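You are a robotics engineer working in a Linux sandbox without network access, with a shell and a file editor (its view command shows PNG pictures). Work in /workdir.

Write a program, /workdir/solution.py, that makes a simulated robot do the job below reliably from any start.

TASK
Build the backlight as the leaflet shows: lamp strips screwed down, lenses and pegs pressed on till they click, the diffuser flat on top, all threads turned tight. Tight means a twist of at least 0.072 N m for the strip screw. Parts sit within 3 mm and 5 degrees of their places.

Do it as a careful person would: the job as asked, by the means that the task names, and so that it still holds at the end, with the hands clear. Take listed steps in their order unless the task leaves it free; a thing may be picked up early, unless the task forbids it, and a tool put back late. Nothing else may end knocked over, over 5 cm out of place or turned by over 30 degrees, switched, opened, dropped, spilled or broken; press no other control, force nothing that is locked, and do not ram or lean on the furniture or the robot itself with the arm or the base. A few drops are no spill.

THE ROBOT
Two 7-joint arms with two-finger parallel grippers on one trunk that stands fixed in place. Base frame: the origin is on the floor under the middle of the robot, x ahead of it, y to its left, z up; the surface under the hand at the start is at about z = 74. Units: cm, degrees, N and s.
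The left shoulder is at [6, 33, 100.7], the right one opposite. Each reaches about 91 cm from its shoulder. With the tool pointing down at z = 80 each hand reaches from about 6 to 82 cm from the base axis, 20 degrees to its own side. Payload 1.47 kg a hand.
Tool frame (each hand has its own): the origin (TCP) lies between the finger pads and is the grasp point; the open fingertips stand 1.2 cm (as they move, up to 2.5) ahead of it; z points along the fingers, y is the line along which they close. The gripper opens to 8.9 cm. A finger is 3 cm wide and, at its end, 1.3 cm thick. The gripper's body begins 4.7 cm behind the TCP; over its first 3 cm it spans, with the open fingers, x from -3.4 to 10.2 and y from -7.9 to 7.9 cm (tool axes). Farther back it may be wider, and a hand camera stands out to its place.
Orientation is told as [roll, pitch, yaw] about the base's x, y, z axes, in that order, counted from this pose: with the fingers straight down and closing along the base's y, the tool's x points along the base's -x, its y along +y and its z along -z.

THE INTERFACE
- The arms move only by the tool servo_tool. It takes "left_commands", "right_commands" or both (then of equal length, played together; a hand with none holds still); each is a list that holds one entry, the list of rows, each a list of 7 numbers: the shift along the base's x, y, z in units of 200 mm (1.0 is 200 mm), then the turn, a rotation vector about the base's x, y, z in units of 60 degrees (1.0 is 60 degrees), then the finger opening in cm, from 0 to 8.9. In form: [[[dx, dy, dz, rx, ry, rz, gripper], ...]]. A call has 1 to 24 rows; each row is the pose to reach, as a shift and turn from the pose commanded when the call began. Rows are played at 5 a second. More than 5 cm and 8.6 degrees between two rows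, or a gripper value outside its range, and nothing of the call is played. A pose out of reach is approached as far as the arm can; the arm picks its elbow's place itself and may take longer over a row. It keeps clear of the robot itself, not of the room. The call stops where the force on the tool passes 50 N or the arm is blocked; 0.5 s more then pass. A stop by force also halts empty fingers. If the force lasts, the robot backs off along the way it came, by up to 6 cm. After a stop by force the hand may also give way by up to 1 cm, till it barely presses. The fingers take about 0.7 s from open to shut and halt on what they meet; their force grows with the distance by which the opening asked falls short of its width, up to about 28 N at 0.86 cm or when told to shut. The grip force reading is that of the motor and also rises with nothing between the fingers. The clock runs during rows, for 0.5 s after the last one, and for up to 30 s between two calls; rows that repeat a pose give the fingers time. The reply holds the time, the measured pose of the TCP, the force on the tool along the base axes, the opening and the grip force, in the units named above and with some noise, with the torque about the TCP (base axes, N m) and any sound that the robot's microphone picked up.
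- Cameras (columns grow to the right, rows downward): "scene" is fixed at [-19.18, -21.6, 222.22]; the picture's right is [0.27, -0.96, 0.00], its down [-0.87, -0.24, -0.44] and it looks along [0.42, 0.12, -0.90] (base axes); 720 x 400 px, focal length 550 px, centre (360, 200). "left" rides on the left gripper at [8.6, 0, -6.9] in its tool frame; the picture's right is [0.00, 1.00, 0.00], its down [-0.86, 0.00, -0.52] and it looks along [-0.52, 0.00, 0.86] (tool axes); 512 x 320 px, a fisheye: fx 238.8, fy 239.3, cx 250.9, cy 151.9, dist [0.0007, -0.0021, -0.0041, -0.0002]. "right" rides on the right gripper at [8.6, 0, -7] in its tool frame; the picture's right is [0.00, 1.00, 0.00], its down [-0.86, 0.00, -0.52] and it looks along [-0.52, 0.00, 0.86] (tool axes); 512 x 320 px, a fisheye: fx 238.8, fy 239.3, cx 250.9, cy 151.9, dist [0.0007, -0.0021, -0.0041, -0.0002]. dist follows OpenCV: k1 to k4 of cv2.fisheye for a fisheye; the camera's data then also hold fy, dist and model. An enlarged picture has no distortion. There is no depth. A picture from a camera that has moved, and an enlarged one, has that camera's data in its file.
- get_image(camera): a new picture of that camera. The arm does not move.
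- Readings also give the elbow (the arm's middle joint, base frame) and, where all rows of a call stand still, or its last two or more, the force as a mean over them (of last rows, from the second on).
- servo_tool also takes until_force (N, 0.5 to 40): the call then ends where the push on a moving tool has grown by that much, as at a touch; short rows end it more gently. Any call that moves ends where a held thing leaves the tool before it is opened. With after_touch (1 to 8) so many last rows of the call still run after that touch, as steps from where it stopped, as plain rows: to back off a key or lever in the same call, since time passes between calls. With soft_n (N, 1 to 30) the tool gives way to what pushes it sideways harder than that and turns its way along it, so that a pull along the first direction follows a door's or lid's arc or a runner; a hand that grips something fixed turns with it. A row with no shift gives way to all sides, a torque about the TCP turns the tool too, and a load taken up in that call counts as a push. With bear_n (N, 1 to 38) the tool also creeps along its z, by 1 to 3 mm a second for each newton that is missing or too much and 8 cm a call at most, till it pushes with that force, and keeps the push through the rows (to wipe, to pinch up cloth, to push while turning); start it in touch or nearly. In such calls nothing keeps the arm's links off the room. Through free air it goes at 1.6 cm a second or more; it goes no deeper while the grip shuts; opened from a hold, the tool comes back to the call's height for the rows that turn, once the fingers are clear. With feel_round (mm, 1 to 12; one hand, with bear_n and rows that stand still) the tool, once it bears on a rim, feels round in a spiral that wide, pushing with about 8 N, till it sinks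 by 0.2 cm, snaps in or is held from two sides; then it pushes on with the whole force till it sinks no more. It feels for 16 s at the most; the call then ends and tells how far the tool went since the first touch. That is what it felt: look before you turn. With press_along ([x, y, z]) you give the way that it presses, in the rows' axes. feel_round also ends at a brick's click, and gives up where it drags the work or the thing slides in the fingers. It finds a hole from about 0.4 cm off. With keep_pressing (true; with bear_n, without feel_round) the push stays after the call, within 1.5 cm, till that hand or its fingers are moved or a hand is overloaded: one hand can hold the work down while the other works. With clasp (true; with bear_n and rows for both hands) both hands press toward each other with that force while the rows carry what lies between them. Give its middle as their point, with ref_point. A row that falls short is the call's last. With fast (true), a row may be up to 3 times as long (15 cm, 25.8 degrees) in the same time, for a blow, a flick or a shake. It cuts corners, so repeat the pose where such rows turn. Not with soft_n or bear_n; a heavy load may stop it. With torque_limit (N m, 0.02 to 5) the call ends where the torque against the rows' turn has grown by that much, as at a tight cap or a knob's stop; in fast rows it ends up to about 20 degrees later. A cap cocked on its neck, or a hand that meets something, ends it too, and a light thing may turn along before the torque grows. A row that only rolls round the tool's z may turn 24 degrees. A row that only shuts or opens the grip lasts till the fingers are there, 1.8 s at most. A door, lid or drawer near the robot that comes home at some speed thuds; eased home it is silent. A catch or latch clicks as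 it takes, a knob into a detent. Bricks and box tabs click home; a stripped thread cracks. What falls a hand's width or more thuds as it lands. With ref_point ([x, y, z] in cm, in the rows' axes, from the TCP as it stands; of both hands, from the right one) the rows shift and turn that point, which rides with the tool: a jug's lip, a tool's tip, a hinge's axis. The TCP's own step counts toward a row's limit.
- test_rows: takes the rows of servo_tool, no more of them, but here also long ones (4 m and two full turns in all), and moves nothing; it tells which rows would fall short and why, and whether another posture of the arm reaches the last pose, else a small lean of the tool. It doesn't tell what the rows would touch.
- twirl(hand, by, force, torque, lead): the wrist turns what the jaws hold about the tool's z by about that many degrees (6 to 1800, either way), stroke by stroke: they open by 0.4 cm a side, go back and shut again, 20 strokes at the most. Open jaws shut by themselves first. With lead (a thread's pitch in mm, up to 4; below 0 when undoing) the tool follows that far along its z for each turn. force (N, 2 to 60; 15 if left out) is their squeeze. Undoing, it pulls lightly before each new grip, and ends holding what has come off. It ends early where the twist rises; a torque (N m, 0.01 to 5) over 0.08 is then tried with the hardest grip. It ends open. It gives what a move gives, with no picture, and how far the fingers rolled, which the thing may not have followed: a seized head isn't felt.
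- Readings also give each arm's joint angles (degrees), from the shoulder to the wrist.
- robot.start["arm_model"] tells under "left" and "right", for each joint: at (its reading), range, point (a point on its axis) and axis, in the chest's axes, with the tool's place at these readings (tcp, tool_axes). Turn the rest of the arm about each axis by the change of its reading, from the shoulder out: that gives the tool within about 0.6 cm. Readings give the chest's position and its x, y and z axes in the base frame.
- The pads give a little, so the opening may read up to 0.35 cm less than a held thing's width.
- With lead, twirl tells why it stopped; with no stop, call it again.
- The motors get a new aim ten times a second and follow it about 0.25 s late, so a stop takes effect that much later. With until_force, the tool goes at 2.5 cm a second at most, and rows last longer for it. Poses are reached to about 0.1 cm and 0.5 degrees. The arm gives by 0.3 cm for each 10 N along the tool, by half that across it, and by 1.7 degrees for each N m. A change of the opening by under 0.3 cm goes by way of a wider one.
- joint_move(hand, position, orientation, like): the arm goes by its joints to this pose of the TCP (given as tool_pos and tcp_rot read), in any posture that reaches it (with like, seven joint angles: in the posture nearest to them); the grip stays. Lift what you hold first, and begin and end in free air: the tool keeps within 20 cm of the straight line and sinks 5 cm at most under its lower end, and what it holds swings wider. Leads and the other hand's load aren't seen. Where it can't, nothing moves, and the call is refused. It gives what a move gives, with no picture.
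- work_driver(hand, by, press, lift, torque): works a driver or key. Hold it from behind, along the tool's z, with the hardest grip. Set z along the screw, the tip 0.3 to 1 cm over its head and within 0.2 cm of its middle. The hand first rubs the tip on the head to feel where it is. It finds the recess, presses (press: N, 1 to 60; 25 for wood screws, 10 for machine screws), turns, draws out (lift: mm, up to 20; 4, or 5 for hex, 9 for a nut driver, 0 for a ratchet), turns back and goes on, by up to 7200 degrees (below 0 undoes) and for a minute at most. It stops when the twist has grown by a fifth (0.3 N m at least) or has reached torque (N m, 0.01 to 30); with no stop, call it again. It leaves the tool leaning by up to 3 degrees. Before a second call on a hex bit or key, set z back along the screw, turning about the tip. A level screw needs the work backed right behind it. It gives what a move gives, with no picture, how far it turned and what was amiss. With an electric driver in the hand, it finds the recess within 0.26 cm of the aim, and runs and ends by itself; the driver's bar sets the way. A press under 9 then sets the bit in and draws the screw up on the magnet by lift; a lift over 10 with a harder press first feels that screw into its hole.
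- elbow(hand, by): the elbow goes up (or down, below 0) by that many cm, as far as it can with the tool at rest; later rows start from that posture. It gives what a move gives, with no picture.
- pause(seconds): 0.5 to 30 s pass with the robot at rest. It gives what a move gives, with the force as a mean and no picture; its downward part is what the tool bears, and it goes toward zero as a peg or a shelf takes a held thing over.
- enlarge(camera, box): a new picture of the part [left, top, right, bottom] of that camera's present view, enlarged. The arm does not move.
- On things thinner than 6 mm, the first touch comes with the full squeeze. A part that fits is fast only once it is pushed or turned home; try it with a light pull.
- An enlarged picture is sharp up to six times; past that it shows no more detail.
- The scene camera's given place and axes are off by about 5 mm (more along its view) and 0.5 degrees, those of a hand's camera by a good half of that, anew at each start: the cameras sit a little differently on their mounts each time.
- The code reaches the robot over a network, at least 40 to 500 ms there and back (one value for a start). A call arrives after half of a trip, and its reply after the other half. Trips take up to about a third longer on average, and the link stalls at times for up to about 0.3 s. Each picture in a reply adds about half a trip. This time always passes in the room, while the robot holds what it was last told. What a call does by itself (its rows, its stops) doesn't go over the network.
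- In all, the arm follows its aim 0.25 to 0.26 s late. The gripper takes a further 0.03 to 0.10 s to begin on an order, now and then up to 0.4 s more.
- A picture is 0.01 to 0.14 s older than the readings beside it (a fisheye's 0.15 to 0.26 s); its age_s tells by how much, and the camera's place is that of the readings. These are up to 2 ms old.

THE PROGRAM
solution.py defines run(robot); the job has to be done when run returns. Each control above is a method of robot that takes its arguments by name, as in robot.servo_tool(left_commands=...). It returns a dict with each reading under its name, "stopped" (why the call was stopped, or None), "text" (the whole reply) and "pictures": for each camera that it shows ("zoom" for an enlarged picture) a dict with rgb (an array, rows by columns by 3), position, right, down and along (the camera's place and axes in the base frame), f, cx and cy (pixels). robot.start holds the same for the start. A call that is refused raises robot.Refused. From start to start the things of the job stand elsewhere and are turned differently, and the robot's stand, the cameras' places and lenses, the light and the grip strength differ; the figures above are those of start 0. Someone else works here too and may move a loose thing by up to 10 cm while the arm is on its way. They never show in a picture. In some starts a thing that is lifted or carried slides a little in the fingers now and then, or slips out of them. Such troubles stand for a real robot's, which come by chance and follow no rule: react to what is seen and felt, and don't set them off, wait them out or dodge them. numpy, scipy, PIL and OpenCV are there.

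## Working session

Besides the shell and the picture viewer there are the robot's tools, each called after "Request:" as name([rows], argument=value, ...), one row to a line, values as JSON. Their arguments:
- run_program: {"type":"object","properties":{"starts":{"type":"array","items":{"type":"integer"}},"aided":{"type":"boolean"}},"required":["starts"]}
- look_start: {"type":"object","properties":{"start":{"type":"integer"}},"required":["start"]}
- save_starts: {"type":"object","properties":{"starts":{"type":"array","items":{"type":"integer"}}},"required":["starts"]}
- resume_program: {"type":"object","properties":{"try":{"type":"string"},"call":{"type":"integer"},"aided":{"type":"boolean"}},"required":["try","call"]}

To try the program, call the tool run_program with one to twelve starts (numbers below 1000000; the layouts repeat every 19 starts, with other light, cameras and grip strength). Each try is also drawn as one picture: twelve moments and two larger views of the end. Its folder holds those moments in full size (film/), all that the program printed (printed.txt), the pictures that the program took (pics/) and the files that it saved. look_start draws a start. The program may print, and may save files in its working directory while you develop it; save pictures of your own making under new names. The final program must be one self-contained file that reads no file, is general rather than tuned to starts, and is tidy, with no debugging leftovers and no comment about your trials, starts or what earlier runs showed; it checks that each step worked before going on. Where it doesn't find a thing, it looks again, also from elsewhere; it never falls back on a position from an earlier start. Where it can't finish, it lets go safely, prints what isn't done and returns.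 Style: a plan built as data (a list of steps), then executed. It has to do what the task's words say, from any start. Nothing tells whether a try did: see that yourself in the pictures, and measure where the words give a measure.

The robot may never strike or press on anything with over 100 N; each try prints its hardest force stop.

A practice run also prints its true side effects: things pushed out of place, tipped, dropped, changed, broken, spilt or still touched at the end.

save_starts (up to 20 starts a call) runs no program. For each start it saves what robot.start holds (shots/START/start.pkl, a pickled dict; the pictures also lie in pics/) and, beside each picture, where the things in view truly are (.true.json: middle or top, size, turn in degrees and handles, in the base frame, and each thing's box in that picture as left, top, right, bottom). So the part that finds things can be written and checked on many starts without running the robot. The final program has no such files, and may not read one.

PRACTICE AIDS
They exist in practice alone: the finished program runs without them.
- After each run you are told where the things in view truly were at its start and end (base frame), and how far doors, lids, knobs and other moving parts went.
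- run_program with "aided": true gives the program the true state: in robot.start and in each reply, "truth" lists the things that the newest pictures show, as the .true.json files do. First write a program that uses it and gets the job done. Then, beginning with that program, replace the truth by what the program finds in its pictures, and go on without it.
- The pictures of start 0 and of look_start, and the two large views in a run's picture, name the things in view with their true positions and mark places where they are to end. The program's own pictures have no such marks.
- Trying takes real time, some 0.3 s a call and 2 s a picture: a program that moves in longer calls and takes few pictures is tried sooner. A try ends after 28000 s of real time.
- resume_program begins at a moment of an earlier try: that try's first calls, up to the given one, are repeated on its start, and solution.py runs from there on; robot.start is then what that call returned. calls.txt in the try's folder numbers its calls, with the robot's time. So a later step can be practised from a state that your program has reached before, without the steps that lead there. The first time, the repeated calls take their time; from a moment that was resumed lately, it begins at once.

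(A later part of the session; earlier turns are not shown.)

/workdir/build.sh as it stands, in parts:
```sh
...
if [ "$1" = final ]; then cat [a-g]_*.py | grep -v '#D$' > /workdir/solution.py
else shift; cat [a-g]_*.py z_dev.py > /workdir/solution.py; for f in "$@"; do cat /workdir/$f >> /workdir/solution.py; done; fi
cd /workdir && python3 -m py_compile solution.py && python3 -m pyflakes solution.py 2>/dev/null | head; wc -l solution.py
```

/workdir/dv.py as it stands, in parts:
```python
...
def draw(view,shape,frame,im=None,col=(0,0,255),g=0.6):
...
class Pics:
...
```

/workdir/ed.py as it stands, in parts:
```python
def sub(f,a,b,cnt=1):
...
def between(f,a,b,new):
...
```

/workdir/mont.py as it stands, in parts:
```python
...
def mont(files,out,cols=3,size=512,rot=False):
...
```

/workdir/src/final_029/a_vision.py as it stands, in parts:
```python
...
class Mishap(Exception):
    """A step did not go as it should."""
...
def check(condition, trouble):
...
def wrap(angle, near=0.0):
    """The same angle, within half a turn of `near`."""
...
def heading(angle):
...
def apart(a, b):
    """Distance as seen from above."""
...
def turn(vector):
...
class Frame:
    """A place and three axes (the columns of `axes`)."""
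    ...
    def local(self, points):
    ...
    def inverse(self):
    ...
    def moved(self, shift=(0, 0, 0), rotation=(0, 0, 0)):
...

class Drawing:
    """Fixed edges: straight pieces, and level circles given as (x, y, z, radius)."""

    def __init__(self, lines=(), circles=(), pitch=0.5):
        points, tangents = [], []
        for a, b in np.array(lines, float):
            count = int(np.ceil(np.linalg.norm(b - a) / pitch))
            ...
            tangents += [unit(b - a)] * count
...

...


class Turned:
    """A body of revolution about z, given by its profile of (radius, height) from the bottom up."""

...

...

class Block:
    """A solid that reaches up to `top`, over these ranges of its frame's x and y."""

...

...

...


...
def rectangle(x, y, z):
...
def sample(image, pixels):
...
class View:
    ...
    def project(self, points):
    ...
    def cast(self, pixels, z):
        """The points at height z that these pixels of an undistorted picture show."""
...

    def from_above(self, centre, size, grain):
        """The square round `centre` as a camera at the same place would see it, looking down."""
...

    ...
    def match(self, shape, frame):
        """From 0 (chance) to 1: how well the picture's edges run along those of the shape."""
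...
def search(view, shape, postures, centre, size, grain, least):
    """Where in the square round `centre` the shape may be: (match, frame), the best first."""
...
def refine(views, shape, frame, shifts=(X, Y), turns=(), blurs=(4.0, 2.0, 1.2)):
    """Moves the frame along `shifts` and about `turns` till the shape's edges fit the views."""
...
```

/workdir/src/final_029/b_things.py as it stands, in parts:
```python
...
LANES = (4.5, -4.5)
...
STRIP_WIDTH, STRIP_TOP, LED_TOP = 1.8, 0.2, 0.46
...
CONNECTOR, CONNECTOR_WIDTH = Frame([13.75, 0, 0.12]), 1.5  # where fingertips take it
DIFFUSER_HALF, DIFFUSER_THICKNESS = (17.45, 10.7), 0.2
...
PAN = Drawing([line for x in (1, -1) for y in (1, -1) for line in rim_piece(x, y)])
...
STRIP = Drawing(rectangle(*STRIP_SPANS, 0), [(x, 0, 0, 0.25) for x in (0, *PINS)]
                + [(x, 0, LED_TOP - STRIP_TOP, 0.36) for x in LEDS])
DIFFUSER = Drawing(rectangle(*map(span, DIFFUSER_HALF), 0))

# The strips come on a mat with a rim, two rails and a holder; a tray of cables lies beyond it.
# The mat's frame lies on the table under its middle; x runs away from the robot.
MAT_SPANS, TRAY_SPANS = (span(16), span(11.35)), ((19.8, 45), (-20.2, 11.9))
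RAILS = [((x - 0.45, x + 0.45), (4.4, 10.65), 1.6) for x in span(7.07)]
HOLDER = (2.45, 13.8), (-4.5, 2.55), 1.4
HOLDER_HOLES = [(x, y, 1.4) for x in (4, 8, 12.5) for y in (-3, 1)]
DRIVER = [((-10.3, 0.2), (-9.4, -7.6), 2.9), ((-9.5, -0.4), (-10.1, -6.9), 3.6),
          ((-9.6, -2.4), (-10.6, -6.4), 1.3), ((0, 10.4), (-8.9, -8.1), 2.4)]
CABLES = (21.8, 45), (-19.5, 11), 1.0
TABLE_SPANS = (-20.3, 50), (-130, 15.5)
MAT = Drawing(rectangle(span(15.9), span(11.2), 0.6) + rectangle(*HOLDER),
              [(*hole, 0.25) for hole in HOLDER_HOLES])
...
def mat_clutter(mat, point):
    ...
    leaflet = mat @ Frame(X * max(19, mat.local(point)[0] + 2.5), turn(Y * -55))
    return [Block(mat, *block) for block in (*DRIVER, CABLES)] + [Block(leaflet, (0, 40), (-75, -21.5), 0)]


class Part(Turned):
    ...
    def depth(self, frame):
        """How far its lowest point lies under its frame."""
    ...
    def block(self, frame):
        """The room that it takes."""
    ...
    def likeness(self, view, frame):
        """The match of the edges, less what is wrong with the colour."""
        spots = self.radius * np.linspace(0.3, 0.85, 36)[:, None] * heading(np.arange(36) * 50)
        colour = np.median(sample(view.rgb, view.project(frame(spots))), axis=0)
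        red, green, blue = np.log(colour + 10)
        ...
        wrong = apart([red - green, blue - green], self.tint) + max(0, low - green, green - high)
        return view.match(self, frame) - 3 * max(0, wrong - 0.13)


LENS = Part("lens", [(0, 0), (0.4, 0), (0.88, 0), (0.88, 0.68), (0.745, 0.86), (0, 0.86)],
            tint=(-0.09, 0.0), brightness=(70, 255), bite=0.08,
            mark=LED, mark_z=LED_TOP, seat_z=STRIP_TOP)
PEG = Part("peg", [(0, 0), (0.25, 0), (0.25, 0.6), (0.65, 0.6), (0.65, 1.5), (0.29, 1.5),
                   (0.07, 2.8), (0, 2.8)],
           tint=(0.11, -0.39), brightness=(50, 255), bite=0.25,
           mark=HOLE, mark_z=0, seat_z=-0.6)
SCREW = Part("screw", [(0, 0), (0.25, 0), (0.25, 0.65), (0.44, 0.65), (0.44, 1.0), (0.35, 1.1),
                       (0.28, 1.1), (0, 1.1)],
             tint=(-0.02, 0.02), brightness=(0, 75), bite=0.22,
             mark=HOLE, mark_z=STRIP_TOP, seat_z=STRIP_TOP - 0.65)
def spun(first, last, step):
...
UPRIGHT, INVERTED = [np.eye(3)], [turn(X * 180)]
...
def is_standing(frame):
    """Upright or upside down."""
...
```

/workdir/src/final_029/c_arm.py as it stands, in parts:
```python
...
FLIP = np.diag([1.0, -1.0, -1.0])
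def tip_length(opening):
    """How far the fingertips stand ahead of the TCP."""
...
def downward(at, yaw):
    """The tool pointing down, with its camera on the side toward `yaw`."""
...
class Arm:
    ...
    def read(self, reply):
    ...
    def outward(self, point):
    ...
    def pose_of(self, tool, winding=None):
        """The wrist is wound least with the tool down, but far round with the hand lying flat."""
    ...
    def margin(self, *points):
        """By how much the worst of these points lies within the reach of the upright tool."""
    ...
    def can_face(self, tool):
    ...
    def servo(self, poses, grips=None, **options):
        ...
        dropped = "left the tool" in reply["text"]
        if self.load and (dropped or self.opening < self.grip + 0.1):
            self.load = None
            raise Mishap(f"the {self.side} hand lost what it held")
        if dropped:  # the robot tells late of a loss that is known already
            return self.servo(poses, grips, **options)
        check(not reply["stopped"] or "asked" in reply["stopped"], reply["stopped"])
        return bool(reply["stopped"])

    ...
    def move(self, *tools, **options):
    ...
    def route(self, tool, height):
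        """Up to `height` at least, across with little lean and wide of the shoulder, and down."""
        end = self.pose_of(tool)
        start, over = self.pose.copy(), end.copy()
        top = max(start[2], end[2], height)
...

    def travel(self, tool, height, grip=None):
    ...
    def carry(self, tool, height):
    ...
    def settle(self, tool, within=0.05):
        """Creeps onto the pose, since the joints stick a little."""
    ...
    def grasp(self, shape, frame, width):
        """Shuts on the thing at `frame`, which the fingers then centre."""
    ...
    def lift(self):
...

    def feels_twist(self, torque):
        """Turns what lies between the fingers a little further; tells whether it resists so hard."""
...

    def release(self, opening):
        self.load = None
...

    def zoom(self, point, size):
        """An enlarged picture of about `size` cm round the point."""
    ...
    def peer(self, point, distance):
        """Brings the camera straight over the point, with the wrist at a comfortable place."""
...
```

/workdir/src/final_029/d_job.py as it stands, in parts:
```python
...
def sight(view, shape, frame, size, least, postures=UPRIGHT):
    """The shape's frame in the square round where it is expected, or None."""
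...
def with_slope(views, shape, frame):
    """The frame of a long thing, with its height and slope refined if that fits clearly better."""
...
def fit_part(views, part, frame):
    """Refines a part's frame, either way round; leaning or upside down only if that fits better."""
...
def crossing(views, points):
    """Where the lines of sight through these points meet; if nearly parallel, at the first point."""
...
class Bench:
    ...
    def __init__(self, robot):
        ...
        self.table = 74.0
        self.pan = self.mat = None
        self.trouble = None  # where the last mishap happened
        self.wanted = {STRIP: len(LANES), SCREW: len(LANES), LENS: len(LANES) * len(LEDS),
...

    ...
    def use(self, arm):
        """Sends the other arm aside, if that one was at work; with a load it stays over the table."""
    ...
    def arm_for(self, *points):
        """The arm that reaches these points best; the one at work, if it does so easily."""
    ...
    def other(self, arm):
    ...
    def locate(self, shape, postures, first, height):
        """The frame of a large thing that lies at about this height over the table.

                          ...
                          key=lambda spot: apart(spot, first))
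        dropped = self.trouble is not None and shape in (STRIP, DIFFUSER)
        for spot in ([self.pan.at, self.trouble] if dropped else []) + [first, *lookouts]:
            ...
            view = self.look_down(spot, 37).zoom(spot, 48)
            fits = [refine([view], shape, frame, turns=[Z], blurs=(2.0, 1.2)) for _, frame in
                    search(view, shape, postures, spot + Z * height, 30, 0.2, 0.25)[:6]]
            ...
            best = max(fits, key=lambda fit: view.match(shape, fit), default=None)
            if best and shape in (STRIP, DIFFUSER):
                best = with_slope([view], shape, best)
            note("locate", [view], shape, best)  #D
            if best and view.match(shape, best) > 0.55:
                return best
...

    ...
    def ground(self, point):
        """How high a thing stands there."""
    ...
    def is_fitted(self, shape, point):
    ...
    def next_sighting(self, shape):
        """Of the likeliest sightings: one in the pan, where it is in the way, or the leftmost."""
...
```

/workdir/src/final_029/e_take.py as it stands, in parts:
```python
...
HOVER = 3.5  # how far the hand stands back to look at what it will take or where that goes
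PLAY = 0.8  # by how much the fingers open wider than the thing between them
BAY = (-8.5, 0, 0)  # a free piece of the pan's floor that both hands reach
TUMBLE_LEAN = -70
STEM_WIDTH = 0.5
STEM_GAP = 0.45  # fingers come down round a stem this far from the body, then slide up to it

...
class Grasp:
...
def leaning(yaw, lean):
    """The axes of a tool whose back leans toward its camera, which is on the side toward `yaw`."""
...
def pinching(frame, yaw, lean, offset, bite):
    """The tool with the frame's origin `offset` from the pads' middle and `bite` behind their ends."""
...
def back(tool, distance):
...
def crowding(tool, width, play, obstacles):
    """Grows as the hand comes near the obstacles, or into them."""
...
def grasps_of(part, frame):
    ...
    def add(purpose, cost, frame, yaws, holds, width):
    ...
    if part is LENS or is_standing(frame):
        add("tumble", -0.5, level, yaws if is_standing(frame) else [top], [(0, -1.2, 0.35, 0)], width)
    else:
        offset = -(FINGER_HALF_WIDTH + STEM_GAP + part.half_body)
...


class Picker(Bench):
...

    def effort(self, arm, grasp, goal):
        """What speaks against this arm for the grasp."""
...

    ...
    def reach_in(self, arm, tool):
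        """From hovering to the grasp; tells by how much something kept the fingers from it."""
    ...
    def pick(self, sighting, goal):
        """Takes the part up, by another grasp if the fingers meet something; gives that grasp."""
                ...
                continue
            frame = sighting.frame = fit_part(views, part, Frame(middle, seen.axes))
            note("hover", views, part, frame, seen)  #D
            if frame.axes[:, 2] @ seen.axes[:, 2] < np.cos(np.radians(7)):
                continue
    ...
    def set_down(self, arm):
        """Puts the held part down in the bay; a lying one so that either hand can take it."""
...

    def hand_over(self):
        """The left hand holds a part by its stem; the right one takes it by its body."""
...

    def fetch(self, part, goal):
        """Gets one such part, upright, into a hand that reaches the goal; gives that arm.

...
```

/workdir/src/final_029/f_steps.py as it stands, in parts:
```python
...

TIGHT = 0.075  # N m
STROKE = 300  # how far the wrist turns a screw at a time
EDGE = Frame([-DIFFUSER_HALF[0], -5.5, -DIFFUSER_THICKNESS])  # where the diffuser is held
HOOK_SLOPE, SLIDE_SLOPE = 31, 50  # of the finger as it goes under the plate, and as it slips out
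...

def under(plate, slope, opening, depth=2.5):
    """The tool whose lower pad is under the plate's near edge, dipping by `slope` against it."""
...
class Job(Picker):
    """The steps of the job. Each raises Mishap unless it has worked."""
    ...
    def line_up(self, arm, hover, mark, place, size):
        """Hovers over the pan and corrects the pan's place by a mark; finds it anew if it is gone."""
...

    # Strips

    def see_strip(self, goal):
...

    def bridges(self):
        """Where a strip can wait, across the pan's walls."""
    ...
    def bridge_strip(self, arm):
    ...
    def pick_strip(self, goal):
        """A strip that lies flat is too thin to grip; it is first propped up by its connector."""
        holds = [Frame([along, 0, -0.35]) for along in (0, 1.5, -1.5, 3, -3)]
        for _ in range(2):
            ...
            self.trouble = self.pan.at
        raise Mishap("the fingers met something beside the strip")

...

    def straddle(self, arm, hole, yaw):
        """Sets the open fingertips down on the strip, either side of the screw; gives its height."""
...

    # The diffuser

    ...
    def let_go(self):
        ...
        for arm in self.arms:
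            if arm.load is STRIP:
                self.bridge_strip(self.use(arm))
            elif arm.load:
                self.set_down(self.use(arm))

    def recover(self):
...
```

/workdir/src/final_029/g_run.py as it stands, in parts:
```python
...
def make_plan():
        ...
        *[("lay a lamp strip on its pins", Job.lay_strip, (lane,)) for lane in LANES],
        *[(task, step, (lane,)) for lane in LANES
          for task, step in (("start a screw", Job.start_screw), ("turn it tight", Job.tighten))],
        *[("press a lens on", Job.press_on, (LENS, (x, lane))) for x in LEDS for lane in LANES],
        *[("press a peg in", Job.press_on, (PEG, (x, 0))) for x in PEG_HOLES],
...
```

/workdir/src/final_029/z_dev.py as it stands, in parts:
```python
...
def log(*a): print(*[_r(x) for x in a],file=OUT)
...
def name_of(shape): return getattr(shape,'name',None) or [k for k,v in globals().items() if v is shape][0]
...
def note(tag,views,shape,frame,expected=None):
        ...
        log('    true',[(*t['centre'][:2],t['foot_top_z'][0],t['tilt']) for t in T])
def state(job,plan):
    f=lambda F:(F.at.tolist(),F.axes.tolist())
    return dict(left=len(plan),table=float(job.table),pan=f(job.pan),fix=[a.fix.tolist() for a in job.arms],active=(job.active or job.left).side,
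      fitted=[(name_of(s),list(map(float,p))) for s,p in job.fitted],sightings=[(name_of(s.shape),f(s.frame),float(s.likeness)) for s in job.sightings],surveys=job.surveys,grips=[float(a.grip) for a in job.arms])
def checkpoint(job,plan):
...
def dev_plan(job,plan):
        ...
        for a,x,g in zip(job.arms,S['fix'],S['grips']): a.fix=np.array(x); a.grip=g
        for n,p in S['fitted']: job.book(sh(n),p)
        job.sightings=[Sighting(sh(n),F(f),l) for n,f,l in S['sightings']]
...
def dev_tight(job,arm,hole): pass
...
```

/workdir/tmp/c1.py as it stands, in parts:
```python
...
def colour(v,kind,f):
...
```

```bash
cd /workdir; python3 - <<'E'
exec(open('ed.py').read())
# --- vision
sub('a_vision.py','''class Block:
    """A solid''','''class Rod(Turned):
    """A body of revolution about x."""

    SPINDLE = Frame(axes=turn(Y * 90))

    def edges(self, eye):
        return tuple(map(self.SPINDLE, super().edges(self.SPINDLE.local(eye))))


class Block:
    """A solid''')
# --- things
sub('b_things.py','''DIFFUSER = Drawing(rectangle(*map(span, DIFFUSER_HALF), 0))
''','''DIFFUSER = Drawing(rectangle(*map(span, DIFFUSER_HALF), 0))

# The screwdriver's frame lies in its handle; x runs toward its tip.
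DRIVER_WIDTH, DRIVER_TIP = 3.4, Frame(X * 13.7)
BIT = Rod([(0.29, -4), (0.29, -1.1), (0.08, 0), (0, 0)])
DRIVER = Rod([(0, -6.9), (0.9, -6.8), (1.45, -6.2), (1.65, -5.3), (1.6, -1.5), (1.3, 1),
              (1.35, 3), (1, 3.6), (0.29, 3.6), (0.29, 12.6), (0.08, 13.7), (0, 13.7)])
''')
between('b_things.py','DRIVER = [((-10.3','CABLES =','''CRADLE = Frame([-3.3, -8.5, 2.0])  # where the screwdriver lies
DRIVER_ROOM = [((-10.3, 0.2), (-9.4, -7.6), 2.9), ((-9.5, -0.4), (-10.1, -6.9), 3.6),
               ((-9.6, -2.4), (-10.6, -6.4), 1.3), ((0, 10.4), (-8.9, -8.1), 2.4)]
''')
sub('b_things.py','''    return [Block(mat, *block) for block in (*DRIVER, CABLES)] + [Block(leaflet, (0, 40), (-75, -21.5), 0)]''',
'''    blocks = [Block(mat, *block) for block in (*DRIVER_ROOM, CABLES)]
    return [*blocks, Block(leaflet, (0, 40), (-75, -21.5), 0)]''')
# --- arm
sub('c_arm.py','''        check(not reply["stopped"] or "asked" in reply["stopped"], reply["stopped"])
''','''        expected = "feel_round" in options and "it sank" in reply["text"]
        check(not reply["stopped"] or "asked" in reply["stopped"] or expected, reply["stopped"])
''')
sub('c_arm.py','''        end = self.pose_of(tool)
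        start, over''','''        if self.load is DRIVER:
            height += max(0, (self.held @ DRIVER_TIP).at[2] - tip_length(2))
        end = self.pose_of(tool)
        start, over''')
between('c_arm.py','    def feels_twist','    def release','''    def drive(self, torque):
        """Works the screwdriver for a while; tells whether the twist has come to `torque`."""
        try:
            reply = self.robot.work_driver(hand=self.side, by=2400, press=10, lift=4, torque=torque)
        except self.robot.Refused as refusal:
            raise Mishap(f"the screwdriver could not be worked: {refusal}")
        self.read(reply)
        log("   drive", torque, self.pose, self.opening, reply["stopped"], reply["time"], [l for l in reply["text"].split("\\n") if not l.startswith(("left", "right", "chest", "time"))])  #D
        self.check_load()
        return "torque asked" in reply["text"]

    def check_load(self, dropped=False):
        if self.load and (dropped or self.opening < self.grip + 0.1):
            self.load = None
            raise Mishap(f"the {self.side} hand lost what it held")

''')
sub('c_arm.py','''        if self.load and (dropped or self.opening < self.grip + 0.1):
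            self.load = None
            raise Mishap(f"the {self.side} hand lost what it held")
        if dropped:''','''        self.check_load(dropped)
        if dropped:''')
# --- bench
sub('d_job.py','''        dropped = self.trouble is not None and shape in (STRIP, DIFFUSER)''','''        loose = shape not in (PAN, MAT)
        dropped = loose and self.trouble is not None''')
sub('d_job.py','''            if best and shape in (STRIP, DIFFUSER):''','''            if best and loose:''')
sub('d_job.py','''        self.pan = self.mat = None
''','''        self.pan = self.mat = self.cradle = None
        self.fumbles = []  # where the fingers failed to grip a long thing
''')
# --- take: height prior, tumble, hand over
sub('e_take.py','''            frame = sighting.frame = fit_part(views, part, Frame(middle, seen.axes))
''','''            frame = fit_part(views, part, Frame(middle, seen.axes))
            frame = sighting.frame = self.on_ground(views[1], part, frame)
''')
sub('e_take.py','''    def effort(self''','''    def on_ground(self, view, part, frame):
        """A part that seems to rest on a known surface is as high as that says."""
        height = self.ground(frame.at) + part.depth(frame)
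        if abs(height - frame.at[2]) > 0.3:
            return frame
        return Frame(view.cast(view.project(frame.at), height), frame.axes)

    def effort(self''')
sub('e_take.py','''TUMBLE_LEAN = -70
''','''TUMBLE_LEAN = -70
TUMBLE_HOLD = 11, -0.65, 0.2, 0  #D
''')
sub('e_take.py','''        add("tumble", -0.5, level, yaws if is_standing(frame) else [top], [(0, -1.2, 0.35, 0)], width)
''','''        hold = TUMBLE_HOLD if part is LENS and is_standing(frame) else (0, -1.2, 0.35, 0)
        add("tumble", -0.5, level, yaws if is_standing(frame) else [top], [hold], width)
''')
between('e_take.py','    def hand_over(self)','    def fetch','''    def take_over(self, taker, tool, frame, width):
        """The taker, which hovers at `tool`, grips what the other hand holds; that one lets go."""
        giver = self.other(taker)
        check(self.reach_in(taker, tool) < 0.2, "the hands met")
        taker.grasp(giver.load, frame, width)
        taker.lean = 0
        giver.release(giver.opening + 1.5)
        giver.move(back(giver.tool, 8), step=2)
        return self.use(taker)

    def hand_over(self):
        """The left hand holds a part by its stem; the right one takes it by its body."""
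        giver, taker, part = self.left, self.right, self.left.load
        axes = leaning(90, 45)
        giver.carry(Frame([40, 0, self.table + 13] - axes @ giver.held.at, axes), self.table + 13)
        frame = giver.tool @ giver.held
        tool = pinching(frame, -90, 0, 0, part.bite)
        self.active = None
        taker.travel(back(tool, 9), 0, 2 * part.radius + PLAY)
        taker.move(back(tool, HOVER), step=2)
        near = sight(taker.zoom(frame.at, 6), part, frame, 1.6, 0.25)
        check(near, "it has slid in the fingers")
        shift = tool.axes[:, 1] * ((near.at - frame.at) @ tool.axes[:, 1])
        return self.take_over(taker, tool.moved(shift), frame.moved(shift), 2 * part.radius)

''')
# --- steps
between('f_steps.py','TIGHT = 0.075','EDGE = Frame','''TIGHT = 0.12  # N m
''')
between('f_steps.py','    # Strips\n','    def bridges','''    # Long things: the strips and the screwdriver

    def see_long(self, shape, first, goal):
        """Finds it, and tells from a closer look which end is which."""
        frame = self.locate(shape, spun(0, 360, 2), first, 2.0)
        arm = self.use(self.arm_for(frame.at, goal))
        arm.peer(frame.at, 34)
        view = arm.zoom(frame.at, 31)
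        frame = sight(view, shape, frame, 3, 0.5, spun(-2, 2.1, 0.5) + spun(178, 182.1, 0.5))
        check(frame, "it is not where it was seen")
        return view, with_slope([view], shape, frame)

    def hover_at(self, view, shape, frame, ways, width):
        """Hovers at the best of the ways (arm, hold, goal) and looks again; gives frame and hold."""
        pegs = search(view, PEG, UPRIGHT, frame.at - Z * 0.5, 14, 0.06, 0.45)
        obstacles = self.obstacles(frame.at, frame.at[2] - STRIP_TOP)
        obstacles += [PEG.block(peg) for _, peg in pegs if PEG.likeness(view, peg) > 0.45]

        def risk(way):
            arm, hold, goal = way
            tight = crowding(frame @ hold, width, PLAY, obstacles)
            tried = sum(max(0, 4 - apart(frame(hold.at), spot)) for spot in self.fumbles)
            stretch = max(0, 3 - arm.margin(frame(hold.at), goal(hold.at)))
            swing = abs(arm.pose_of(goal @ hold)[5] - arm.pose_of(frame @ hold)[5]) / 50
            lopsided = 0.02 * abs(hold.at[0])
            return tight + tried + stretch + swing + lopsided + 0.3 * (arm is not self.active)

        ways = [(arm, hold, goal) for arm, hold, goal in ways
                if arm.can_face(frame @ hold) and arm.can_face(goal @ hold)]
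        check(ways, "the hand cannot turn it far enough")
        arm, hold, _ = min(ways, key=risk)
        self.use(arm).travel(back(frame @ hold, HOVER), self.clear_height, width + 1.0)
        views = [view, arm.zoom(frame(hold.at * X), 14)]
        near = sight(views[1], shape, frame, 2, 0.45)
        check(near, "it was moved while the hand came")
        frame = Frame(crossing(views, [frame.at, near.at]), frame.axes)
        frame = refine(views, shape, frame, (X, Y, Z), [frame.axes[:, 1], Z], (3.0, 1.2))
        note("long", views, shape, frame)  #D
        return frame, hold

    def grip_long(self, shape, frame, width):
        self.fumbles.append(self.active.tool.at)
        self.active.grasp(shape, frame, width)
        self.active.lift()
        self.fumbles = []

    def hover_at_strip(self, view, strip, spots, goals):
        ways = product(self.arms, from_above(spots), goals)
        return self.hover_at(view, STRIP, strip, ways, STRIP_WIDTH)

''')
sub('f_steps.py','''def under(plate''','''def from_above(spots):
    """The tools, either way round, whose fingertips are at these frames."""
    return [spot @ Frame(Z * tip_length(2), turn(Z * side) @ FLIP)
            for spot in spots for side in (0, 180)]


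SIDE_HOLDS = from_above([Frame(Z * -0.85)])  # of the screwdriver; the first one faces its tip
END_HOLD = Frame(X * (-3.2 - tip_length(2)), np.c_[-Y, -Z, X])


def under(plate''')
between('f_steps.py','        holds = [Frame([along, 0, -0.35])','        raise Mishap("the fingers met something beside the strip")','''        spots = [Frame([along, 0, -0.35]) for along in np.arange(-6, 4.6, 1.5)]
        for _ in range(2):
            view, strip = self.see_long(STRIP, self.pan([-40, 3, 0]), goal.at)
            strip, hold = self.hover_at_strip(view, strip, spots, [goal])
            arm = self.active
            if strip.at[2] > self.ground(strip.at) + 0.5 and self.reach_in(arm, strip @ hold) < 0.1:
                self.grip_long(STRIP, strip, STRIP_WIDTH)
                return arm
            arm.shift(Z * 3)
            strip, hold = self.hover_at_strip(view, strip, [CONNECTOR], self.bridges())
            check(self.reach_in(self.active, strip @ hold) < 0.3, "the fingers met something")
            self.grip_long(STRIP, strip, CONNECTOR_WIDTH)
            self.bridge_strip(self.active)
            self.trouble = self.pan.at
''')
between('f_steps.py','    def straddle(','    # The diffuser','''    # The screwdriver

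    def see_driver(self):
        first = self.cradle or (self.mat @ CRADLE if self.mat else self.pan @ Frame(X * -24))
        view, driver = self.see_long(DRIVER, first.at, first.at)
        self.cradle = self.cradle or driver
        at_home = apart(driver.at, self.cradle.at) < 2.5
        return view, driver, at_home and abs(wrap(driver.yaw - self.cradle.yaw)) < 15

    def pick_driver(self, view, driver, arms, holds):
        ways = product(arms, holds, [self.cradle])
        driver, hold = self.hover_at(view, DRIVER, driver, ways, DRIVER_WIDTH)
        check(self.reach_in(self.active, driver @ hold) < 0.4, "the fingers met something")
        self.grip_long(DRIVER, driver, DRIVER_WIDTH)
        return driver

    def pass_driver(self, taker, hold):
        """The hands close across each other, so that their pads set the handle straight."""
        giver = self.use(self.other(taker))
        meeting = Frame([40, 0, self.table + 18], leaning(90, 65) @ FLIP)
        giver.carry(meeting @ giver.held.inverse(), self.clear_height)
        driver = giver.tool @ giver.held
        self.active = None
        taker.travel(back(driver @ hold, 12), 0, DRIVER_WIDTH + 2.5)
        taker.move(back(driver @ hold, HOVER), step=2)
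        self.take_over(taker, driver @ hold, driver, DRIVER_WIDTH)

    def lay_driver(self):
        if self.right.load is DRIVER and self.right.held.axes[2, 0] > 0.7:
            self.pass_driver(self.left, SIDE_HOLDS[0])
        arm = self.use(self.left if self.left.load is DRIVER else self.right)
        arm.carry(self.cradle.moved(Z * 2.5) @ arm.held.inverse(), self.clear_height)
        arm.shift(Z * -3, step=0.25, until_force=2.5)
        arm.release(DRIVER_WIDTH + 1.0)
        arm.shift(Z * 5)

    def put_driver_back(self):
        """Lays it where it was taken, and fetches it there if it lies elsewhere."""
        for _ in range(3):
            if DRIVER in (self.left.load, self.right.load):
                self.lay_driver()
            view, driver, at_home = self.see_driver()
            if at_home:
                return view, driver
            self.pick_driver(view, driver, self.arms, SIDE_HOLDS)
        raise Mishap("it does not stay in its place")

    def take_driver(self):
        """The left hand takes it up from its place; the right one takes it over by its end."""
        self.cradle = self.pick_driver(*self.put_driver_back(), [self.left], SIDE_HOLDS[:1])
        self.pass_driver(self.right, END_HOLD)

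    def aim_driver(self, lane):
        """Sets the tip just over the screw, by sight and by a touch on its head."""
        arm, level = self.right, SCREW.seat_z + 0.35

        def over(height):
            head = self.pan([0, lane, level + SCREW.h[-1] + height])
            tool = downward(head, arm.outward(head))
            return tool.moved(-tool.axes @ (arm.held @ DRIVER_TIP).at)

        for _ in range(3):
            self.line_up(arm, lambda: over(3), SCREW, lambda: [0, lane, level], 6)
            expected = arm.tool @ arm.held @ DRIVER_TIP
            bit = sight(arm.zoom(expected.at + Z, 9), BIT, expected, 4, 0.4)
            check(bit, "the screwdriver has slid in the fingers")
            arm.held = arm.tool.inverse() @ bit @ DRIVER_TIP.inverse()
            arm.move(over(1), step=1, until_force=3)
            arm.settle(over(1))
            check(arm.shift(Z * -2.2, step=0.15, until_force=2), "the screw's head was not felt")
            early = arm.tool.at[2] - over(0).at[2]
            log("   aim", (arm.held @ DRIVER_TIP).at, early)  #D
            arm.held = arm.held.moved(Z * early)
            arm.shift(Z * 0.6)
            if abs(early) < 0.3:
                return
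        raise Mishap("the tip does not meet the screw's head")

    def tighten(self, lane):
        if self.right.load is not DRIVER:
            self.take_driver()
        for _ in range(5):
            self.aim_driver(lane)
            tight = self.right.drive(TIGHT)
            dev_tight(self, self.right, self.pan([0, lane, 0]))  #D
            self.right.shift(Z * 3, step=1)
            if tight:
                return
        raise Mishap("it does not get tight")

''')
sub('f_steps.py','''            if arm.load is STRIP:
                self.bridge_strip(self.use(arm))
''','''            if arm.load is STRIP:
                self.bridge_strip(self.use(arm))
            elif arm.load is DRIVER:
                self.lay_driver()
''')
between('g_run.py','        *[(task, step, (lane,))','        *[("press a lens on"','''        *[("start a screw by hand", Job.start_screw, (lane,)) for lane in LANES],
        *[("turn a screw tight", Job.tighten, (lane,)) for lane in LANES],
        ("put the screwdriver back", Job.put_driver_back, ()),
''')
sub('z_dev.py',"def state(job,plan):","def state(job,plan):\n    if not job.mat: return {}")
sub('z_dev.py',"surveys=job.surveys,grips","surveys=job.surveys,mat=f(job.mat),cradle=job.cradle and f(job.cradle),loads=[a.load and (name_of(a.load),f(a.held)) for a in job.arms],grips")
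sub('z_dev.py',"        for n,p in S['fitted']","        job.mat=F(S['mat']); job.cradle=S['cradle'] and F(S['cradle'])\n        for a,l in zip(job.arms,S['loads']):\n            if l: a.load,a.held=sh(l[0]),F(l[1])\n        for n,p in S['fitted']")
E
cat > src/sel.py <<'E'
STARTS={3: [48.23, 20.4, 99.15], 8: [45.71, 20.99, 104.65], 5: [45.07, 10.56, 101.68], 17: [38.28, 8.23, 107.99], 9: [38.6, 25.53, 109.07], 2: [43.0, 17.11, 100.76], 11: [43.16, 16.72, 101.27], 13: [36.3, 14.69, 109.09], 6: [46.37, 22.94, 99.85], 14: [51.6, 9.14, 101.59], 7: [43.8, 14.94, 105.35], 0: [47.43, 46.19, 108.36], 10: [46.56, 26.21, 99.36], 18: [40.28, 22.79, 104.77], 15: [58.31, 32.33, 101.22], 12: [40.53, 22.35, 106.21], 16: [42.48, 18.36, 104.37], 4: [46.36, 33.07, 105.83], 1: [47.23, 43.34, 100.68]}
def which(job):
    p=np.array(job.robot.start['left_tool_pos']); return min(STARTS,key=lambda k:np.linalg.norm(p-STARTS[k]))
def once(f,*a):
    def step(job):
        try: f(job,*a)
        except Mishap as m: log('X MISHAP',m)
    return ('exp',step,())
def tr(arm,at,name,r=2):
    T=arm.zoom(at,6).picture['truth']
    return [(t['centre'],t['yaw'],t['tilt'],t['foot_top_z'][0]) for t in T if name in t['name'] and apart(t['centre'],at)<r]
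E
python3 - <<E
from dv import *
P=Pics('029_start16')
mat=[f for f in P.fits if f[1]=='MAT'][0]; mat=Frame(mat[3],mat[4])
v=P[15]; t=time.time()
r=search(v,DRIVER,spun(0,360,2),np.r_[mat.at[:2],76],30,0.2,0.25)[:6]; print(time.time()-t)
for s,f in r:
    f=refine([v],DRIVER,f,turns=[Z],blurs=(2.,1.2)); print(round(s,2),mat.local(f.at),f.yaw,v.match(DRIVER,f))
f=refine([v],DRIVER,r[0][1],turns=[Z],blurs=(2.,1.2)); f=with_slope([v],DRIVER,f); print(f.tilt,f.at)
n=sight(P[16],DRIVER,f,2,0.45); V=[v,P[16]]
f=Frame(crossing(V,[f.at,n.at]),f.axes); f=refine(V,DRIVER,f,(X,Y,Z),[f.axes[:,1],Z],(3.,1.2)); print(mat.local(f.at),f.axes[:,0],[v.match(DRIVER,f) for v in V])
mont([draw(v,DRIVER,f) for v in V],'tmp/a.png',2,512)
E
```

```text
10.470311641693115
0.79 [7.51876205 9.71874934 1.96586399] 178.57419248776372 0.6439103592399406
0.78 [-7.69462134  9.79761538  1.96586399] 0.8632161620669648 0.656531154078569
0.76 [7.54772152 6.45965006 1.96586399] -179.8580643984664 0.5383245085016114
0.76 [-7.59427045  6.46288588  1.96586399] -0.39277456021251106 0.5489602433675113
0.74 [-0.32731577  8.24876018  1.96586399] -177.26968078949653 0.6074474328132666
0.73 [-7.49788039  8.49448692  1.96586399] 0.11508361854009454 0.5178269545141816
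0.0 [52.2483288  21.32413531 76.        ]Traceback (most recent call last):
  File "<stdin>", line 10, in <module>
AttributeError: 'NoneType' object has no attribute 'at'
```

View /workdir/tmp/a.png

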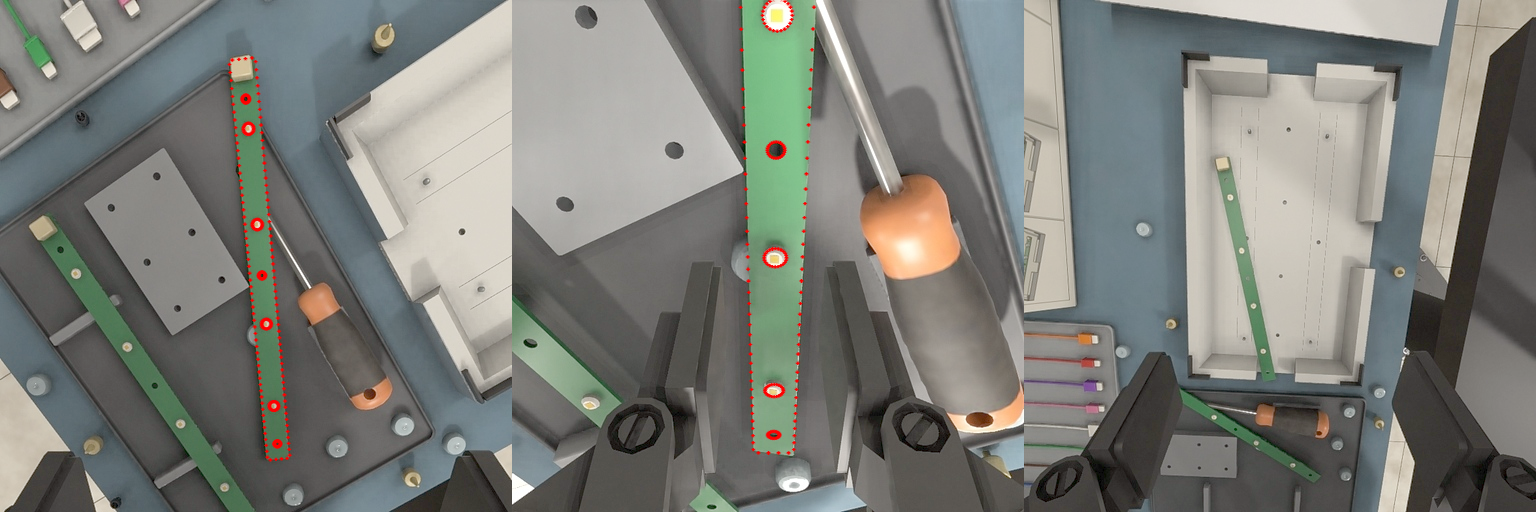

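```bash
cd /workdir; python3 - <<'E'
exec(open('ed.py').read())
sub('a_vision.py','''class Drawing:
''','''class Shape:
    def likeness(self, view, frame):
        return view.match(self, frame)


class Drawing(Shape):
''')
sub('a_vision.py','class Turned:','class Turned(Shape):')
sub('a_vision.py','''    def from_above(self''','''    def colour(self, points):
        """The logarithms of red and of blue to green, and of green itself, at these points."""
        red, green, blue = np.log(np.median(sample(self.rgb, self.project(points)), axis=0) + 10)
        return np.array([red - green, blue - green, green])

    def from_above(self''')
between('b_things.py','        colour = np.median(sample','        return view.match(self, frame) - 3','''        colour, (low, high) = view.colour(frame(spots)), np.log(np.add(self.brightness, 10))
        wrong = apart(colour, self.tint) + max(0, low - colour[2], colour[2] - high)
''')
between('b_things.py',"# The screwdriver's frame","# The strips come on",'''
class Screwdriver(Rod):
    """Its frame lies in its handle; x runs toward its tip. The handle's ends are orange."""

    def likeness(self, view, frame):
        ends = [frame(X * end + 0.5 * heading(np.arange(0, 360, 30))) for end in (2.3, -5.9)]
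        redness = min(view.colour(end)[0] for end in ends)
        return view.match(self, frame) - 3 * max(0, 0.25 - redness)


DRIVER_WIDTH, DRIVER_TIP = 3.4, Frame(X * 13.7)
DRIVER = Screwdriver([(0, -6.9), (0.9, -6.8), (1.45, -6.2), (1.65, -5.3), (1.6, -1.5), (1.3, 1),
                      (1.35, 3), (1, 3.6), (0.29, 3.6), (0.29, 12.6), (0.08, 13.7), (0, 13.7)])
BIT = Rod([(0.29, -4), (0.29, -1.1), (0.08, 0), (0, 0)])

''')
between('d_job.py','            fits = [refine([view], shape, frame, turns=[Z], blurs=(2.0, 1.2)) for _, frame in','            if best and loose','''            hits = [frame for _, frame in search(view, shape, postures, spot + Z * height, 30, 0.2, 0.25)
                    if not self.is_fitted(shape, frame.at)]
            fits = [refine([view], shape, frame, turns=[Z], blurs=(2.0, 1.2))
                    for frame in sorted(hits[:150], key=lambda hit: -shape.likeness(view, hit))[:6]]
            best = max(fits, key=lambda fit: shape.likeness(view, fit), default=None)
''')
sub('d_job.py','            if best and view.match(shape, best) > 0.55:','            if best and shape.likeness(view, best) > 0.55:')
E
cat > tmp/drv.py <<E
from dv import *
from multiprocessing import Pool
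def go(r):
    P=Pics(r); m=[f for f in P.fits if f[1]=='MAT'][0]; mat=Frame(m[3],m[4]); v=P[m[2][0]]; t=time.time()
    H=search(v,DRIVER,spun(0,360,2),np.r_[mat([0,-5,0])[:2],76],30,0.2,0.25); t1=time.time()-t
    hits=sorted(enumerate(f for _,f in H[:150]),key=lambda h:-DRIVER.likeness(v,h[1]))[:2]
    F=[refine([v],DRIVER,f,turns=[Z],blurs=(2.,1.2)) for _,f in hits]
    f=F[0]
    print(r,len(H),round(t1,1),round(time.time()-t,1),[i for i,_ in hits],[round(DRIVER.likeness(v,f),2).item() for f in F],mat.local(f.at).round(2),round(f.yaw,1),[v.colour(f(X*e+.5*heading(np.arange(0,360,30))))[0].round(2).item() for e in (2.3,-5.9)])
    return P,v,f,mat
for s in (0,2,5,7,8,10,12,14,15,17): go(f'029_start{s}')
P,v,f,mat=go('029_start16')
f=with_slope([v],DRIVER,f); print(f.tilt,f.at)
n=sight(P[16],DRIVER,f,2,0.45); V=[v,P[16]]
f=Frame(crossing(V,[f.at,n.at]),f.axes); f=refine(V,DRIVER,f,(X,Y,Z),[f.axes[:,1],Z],(3.,1.2)); print(mat.local(f.at),f.axes[:,0],[v.match(DRIVER,f) for v in V])
mont([draw(v,DRIVER,f) for v in V],'tmp/a.png',2,512)
E
python3 - < tmp/drv.py
```

```text
029_start0 176 9.6 11.6 [11, 14] [0.75, -0.08] [-3.62 -8.23  1.97] 0.9 [0.54, 0.53]
029_start2 166 9.0 10.9 [8, 16] [0.77, 0.65] [-3.66 -8.48  1.98] 2.6 [0.5, 0.4]
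029_start5 156 9.9 12.2 [3, 10] [0.79, 0.73] [-3.68 -8.46  1.98] 2.4 [0.51, 0.59]
029_start7 145 10.3 12.6 [6, 9] [0.79, 0.74] [-3.62 -8.43  1.96] 2.4 [0.48, 0.51]
029_start8 155 9.1 11.1 [7, 19] [0.79, 0.7] [-3.58 -8.21  1.99] 0.9 [0.59, 0.52]
029_start10 162 9.4 11.4 [2, 20] [0.76, -0.11] [-3.55 -8.1   1.97] 3.3 [0.57, 0.54]
029_start12 162 9.9 11.9 [11, 25] [0.78, -0.18] [-3.65 -8.42  1.98] 2.5 [0.45, 0.5]
029_start14 164 10.3 12.3 [5, 18] [0.79, 0.73] [-3.64 -8.51  1.97] 2.4 [0.49, 0.54]
029_start15 181 10.4 12.8 [15, 20] [0.78, 0.7] [-3.62 -8.44  1.97] 2.5 [0.51, 0.56]
029_start17 154 10.1 12.1 [6, 21] [0.79, 0.7] [-3.6  -8.21  1.98] 0.9 [0.53, 0.46]
029_start16 162 9.7 11.8 [10, 17] [0.76, 0.67] [-3.64 -8.21  1.97] 0.8 [0.53, 0.53]
0.0 [41.07067129  3.40937291 76.        ]
[-3.63864485 -8.23376025  1.8235899 ] [ 0.99646208 -0.00651513 -0.08379064] [np.float64(0.7812054053278816), np.float64(0.8318124135949362)]
```

View /workdir/tmp/a.png

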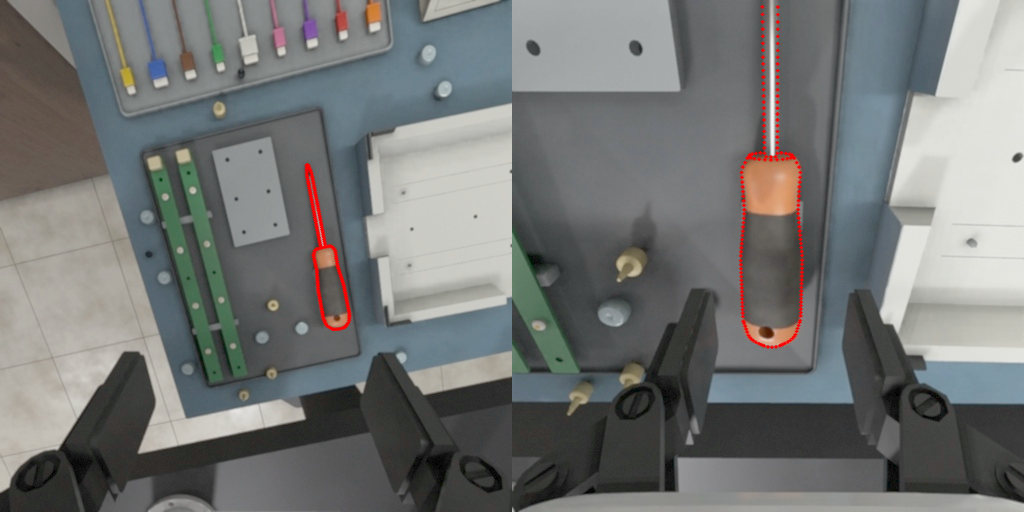

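```bash
cd /workdir; python3 - <<'E'
exec(open('ed.py').read())
sub('b_things.py','Frame([-3.3, -8.5, 2.0])','Frame([-3.6, -8.25, 1.8])')
sub('f_steps.py','Frame(Z * -0.85)','Frame(Z * -0.7)')
E
cat > src/t8.py <<'E'
ATTEMPTS=3
_grasps_of=grasps_of
def flipped(part,frame): return _grasps_of(part,frame@Frame(axes=INVERTED[0]))
def dev_tight(job,arm,hole): log('X screw',tr(arm,hole,'screw'),[(t['centre'],t['yaw']) for t in arm.zoom(hole,9).picture['truth'] if 'pan' in t['name']])
def ladder(job):
    for tq in .16,.22,.3,.45:
        job.aim_driver(4.5); job.right.drive(tq); job.right.shift(Z*3,step=1); dev_tight(job,job.right,job.pan([0,4.5,0]))
def first(job):
    job.take_driver()
    for tq in .05,.08:
      for k in range(3):
        job.aim_driver(4.5); t=job.right.drive(tq); job.right.shift(Z*3,step=1); dev_tight(job,job.right,job.pan([0,4.5,0]))
        if t: break
def cycle(job,part,flip):
    global grasps_of
    grasps_of=flipped if flip else _grasps_of
    log('X cycle',flip,TUMBLE_HOLD,TUMBLE_LEAN)
    try:
        for k in range(5):
            g=job.pick(job.next_sighting(part),job.pan.at)
            if not g: continue
            job.set_down(job.active); log('X put',g.purpose,tr(job.active,job.pan(BAY),part.name,5))
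            if g.purpose=='fit' or part is SCREW: break
    finally: grasps_of=_grasps_of
def setv(job,h,l):
    global TUMBLE_HOLD,TUMBLE_LEAN
    TUMBLE_HOLD,TUMBLE_LEAN=h,l
def dev_filter(job,plan):
    k=which(job)
    if k in (1,6):
        job.wanted.update({STRIP:0,SCREW:0,PEG:0,LENS:1})
        V=[((11,-.65,.2,0),-70),((14,-.5,.14,0),-72)] if k==1 else [((11,-.65,.2,0),-70),((8,-.9,.2,0),-73)]
        return [plan[0]]+[s for v in V for s in (once(setv,*v),once(cycle,LENS,1),once(cycle,LENS,0))]
    job.wanted.update({STRIP:1,SCREW:1,PEG:0,LENS:0})
    if k in (15,18): return [plan[0],plan[1],once(cycle,SCREW,1),plan[3]]
    if k in (16,10): return [plan[0],plan[1],plan[3],once(first),plan[5],once(ladder),plan[7]]
    return [plan[0],plan[1],plan[3],plan[5],plan[7]]
E
./build.sh dev src/sel.py src/t8.py; nproc
```

```text
1918 solution.py
2
```

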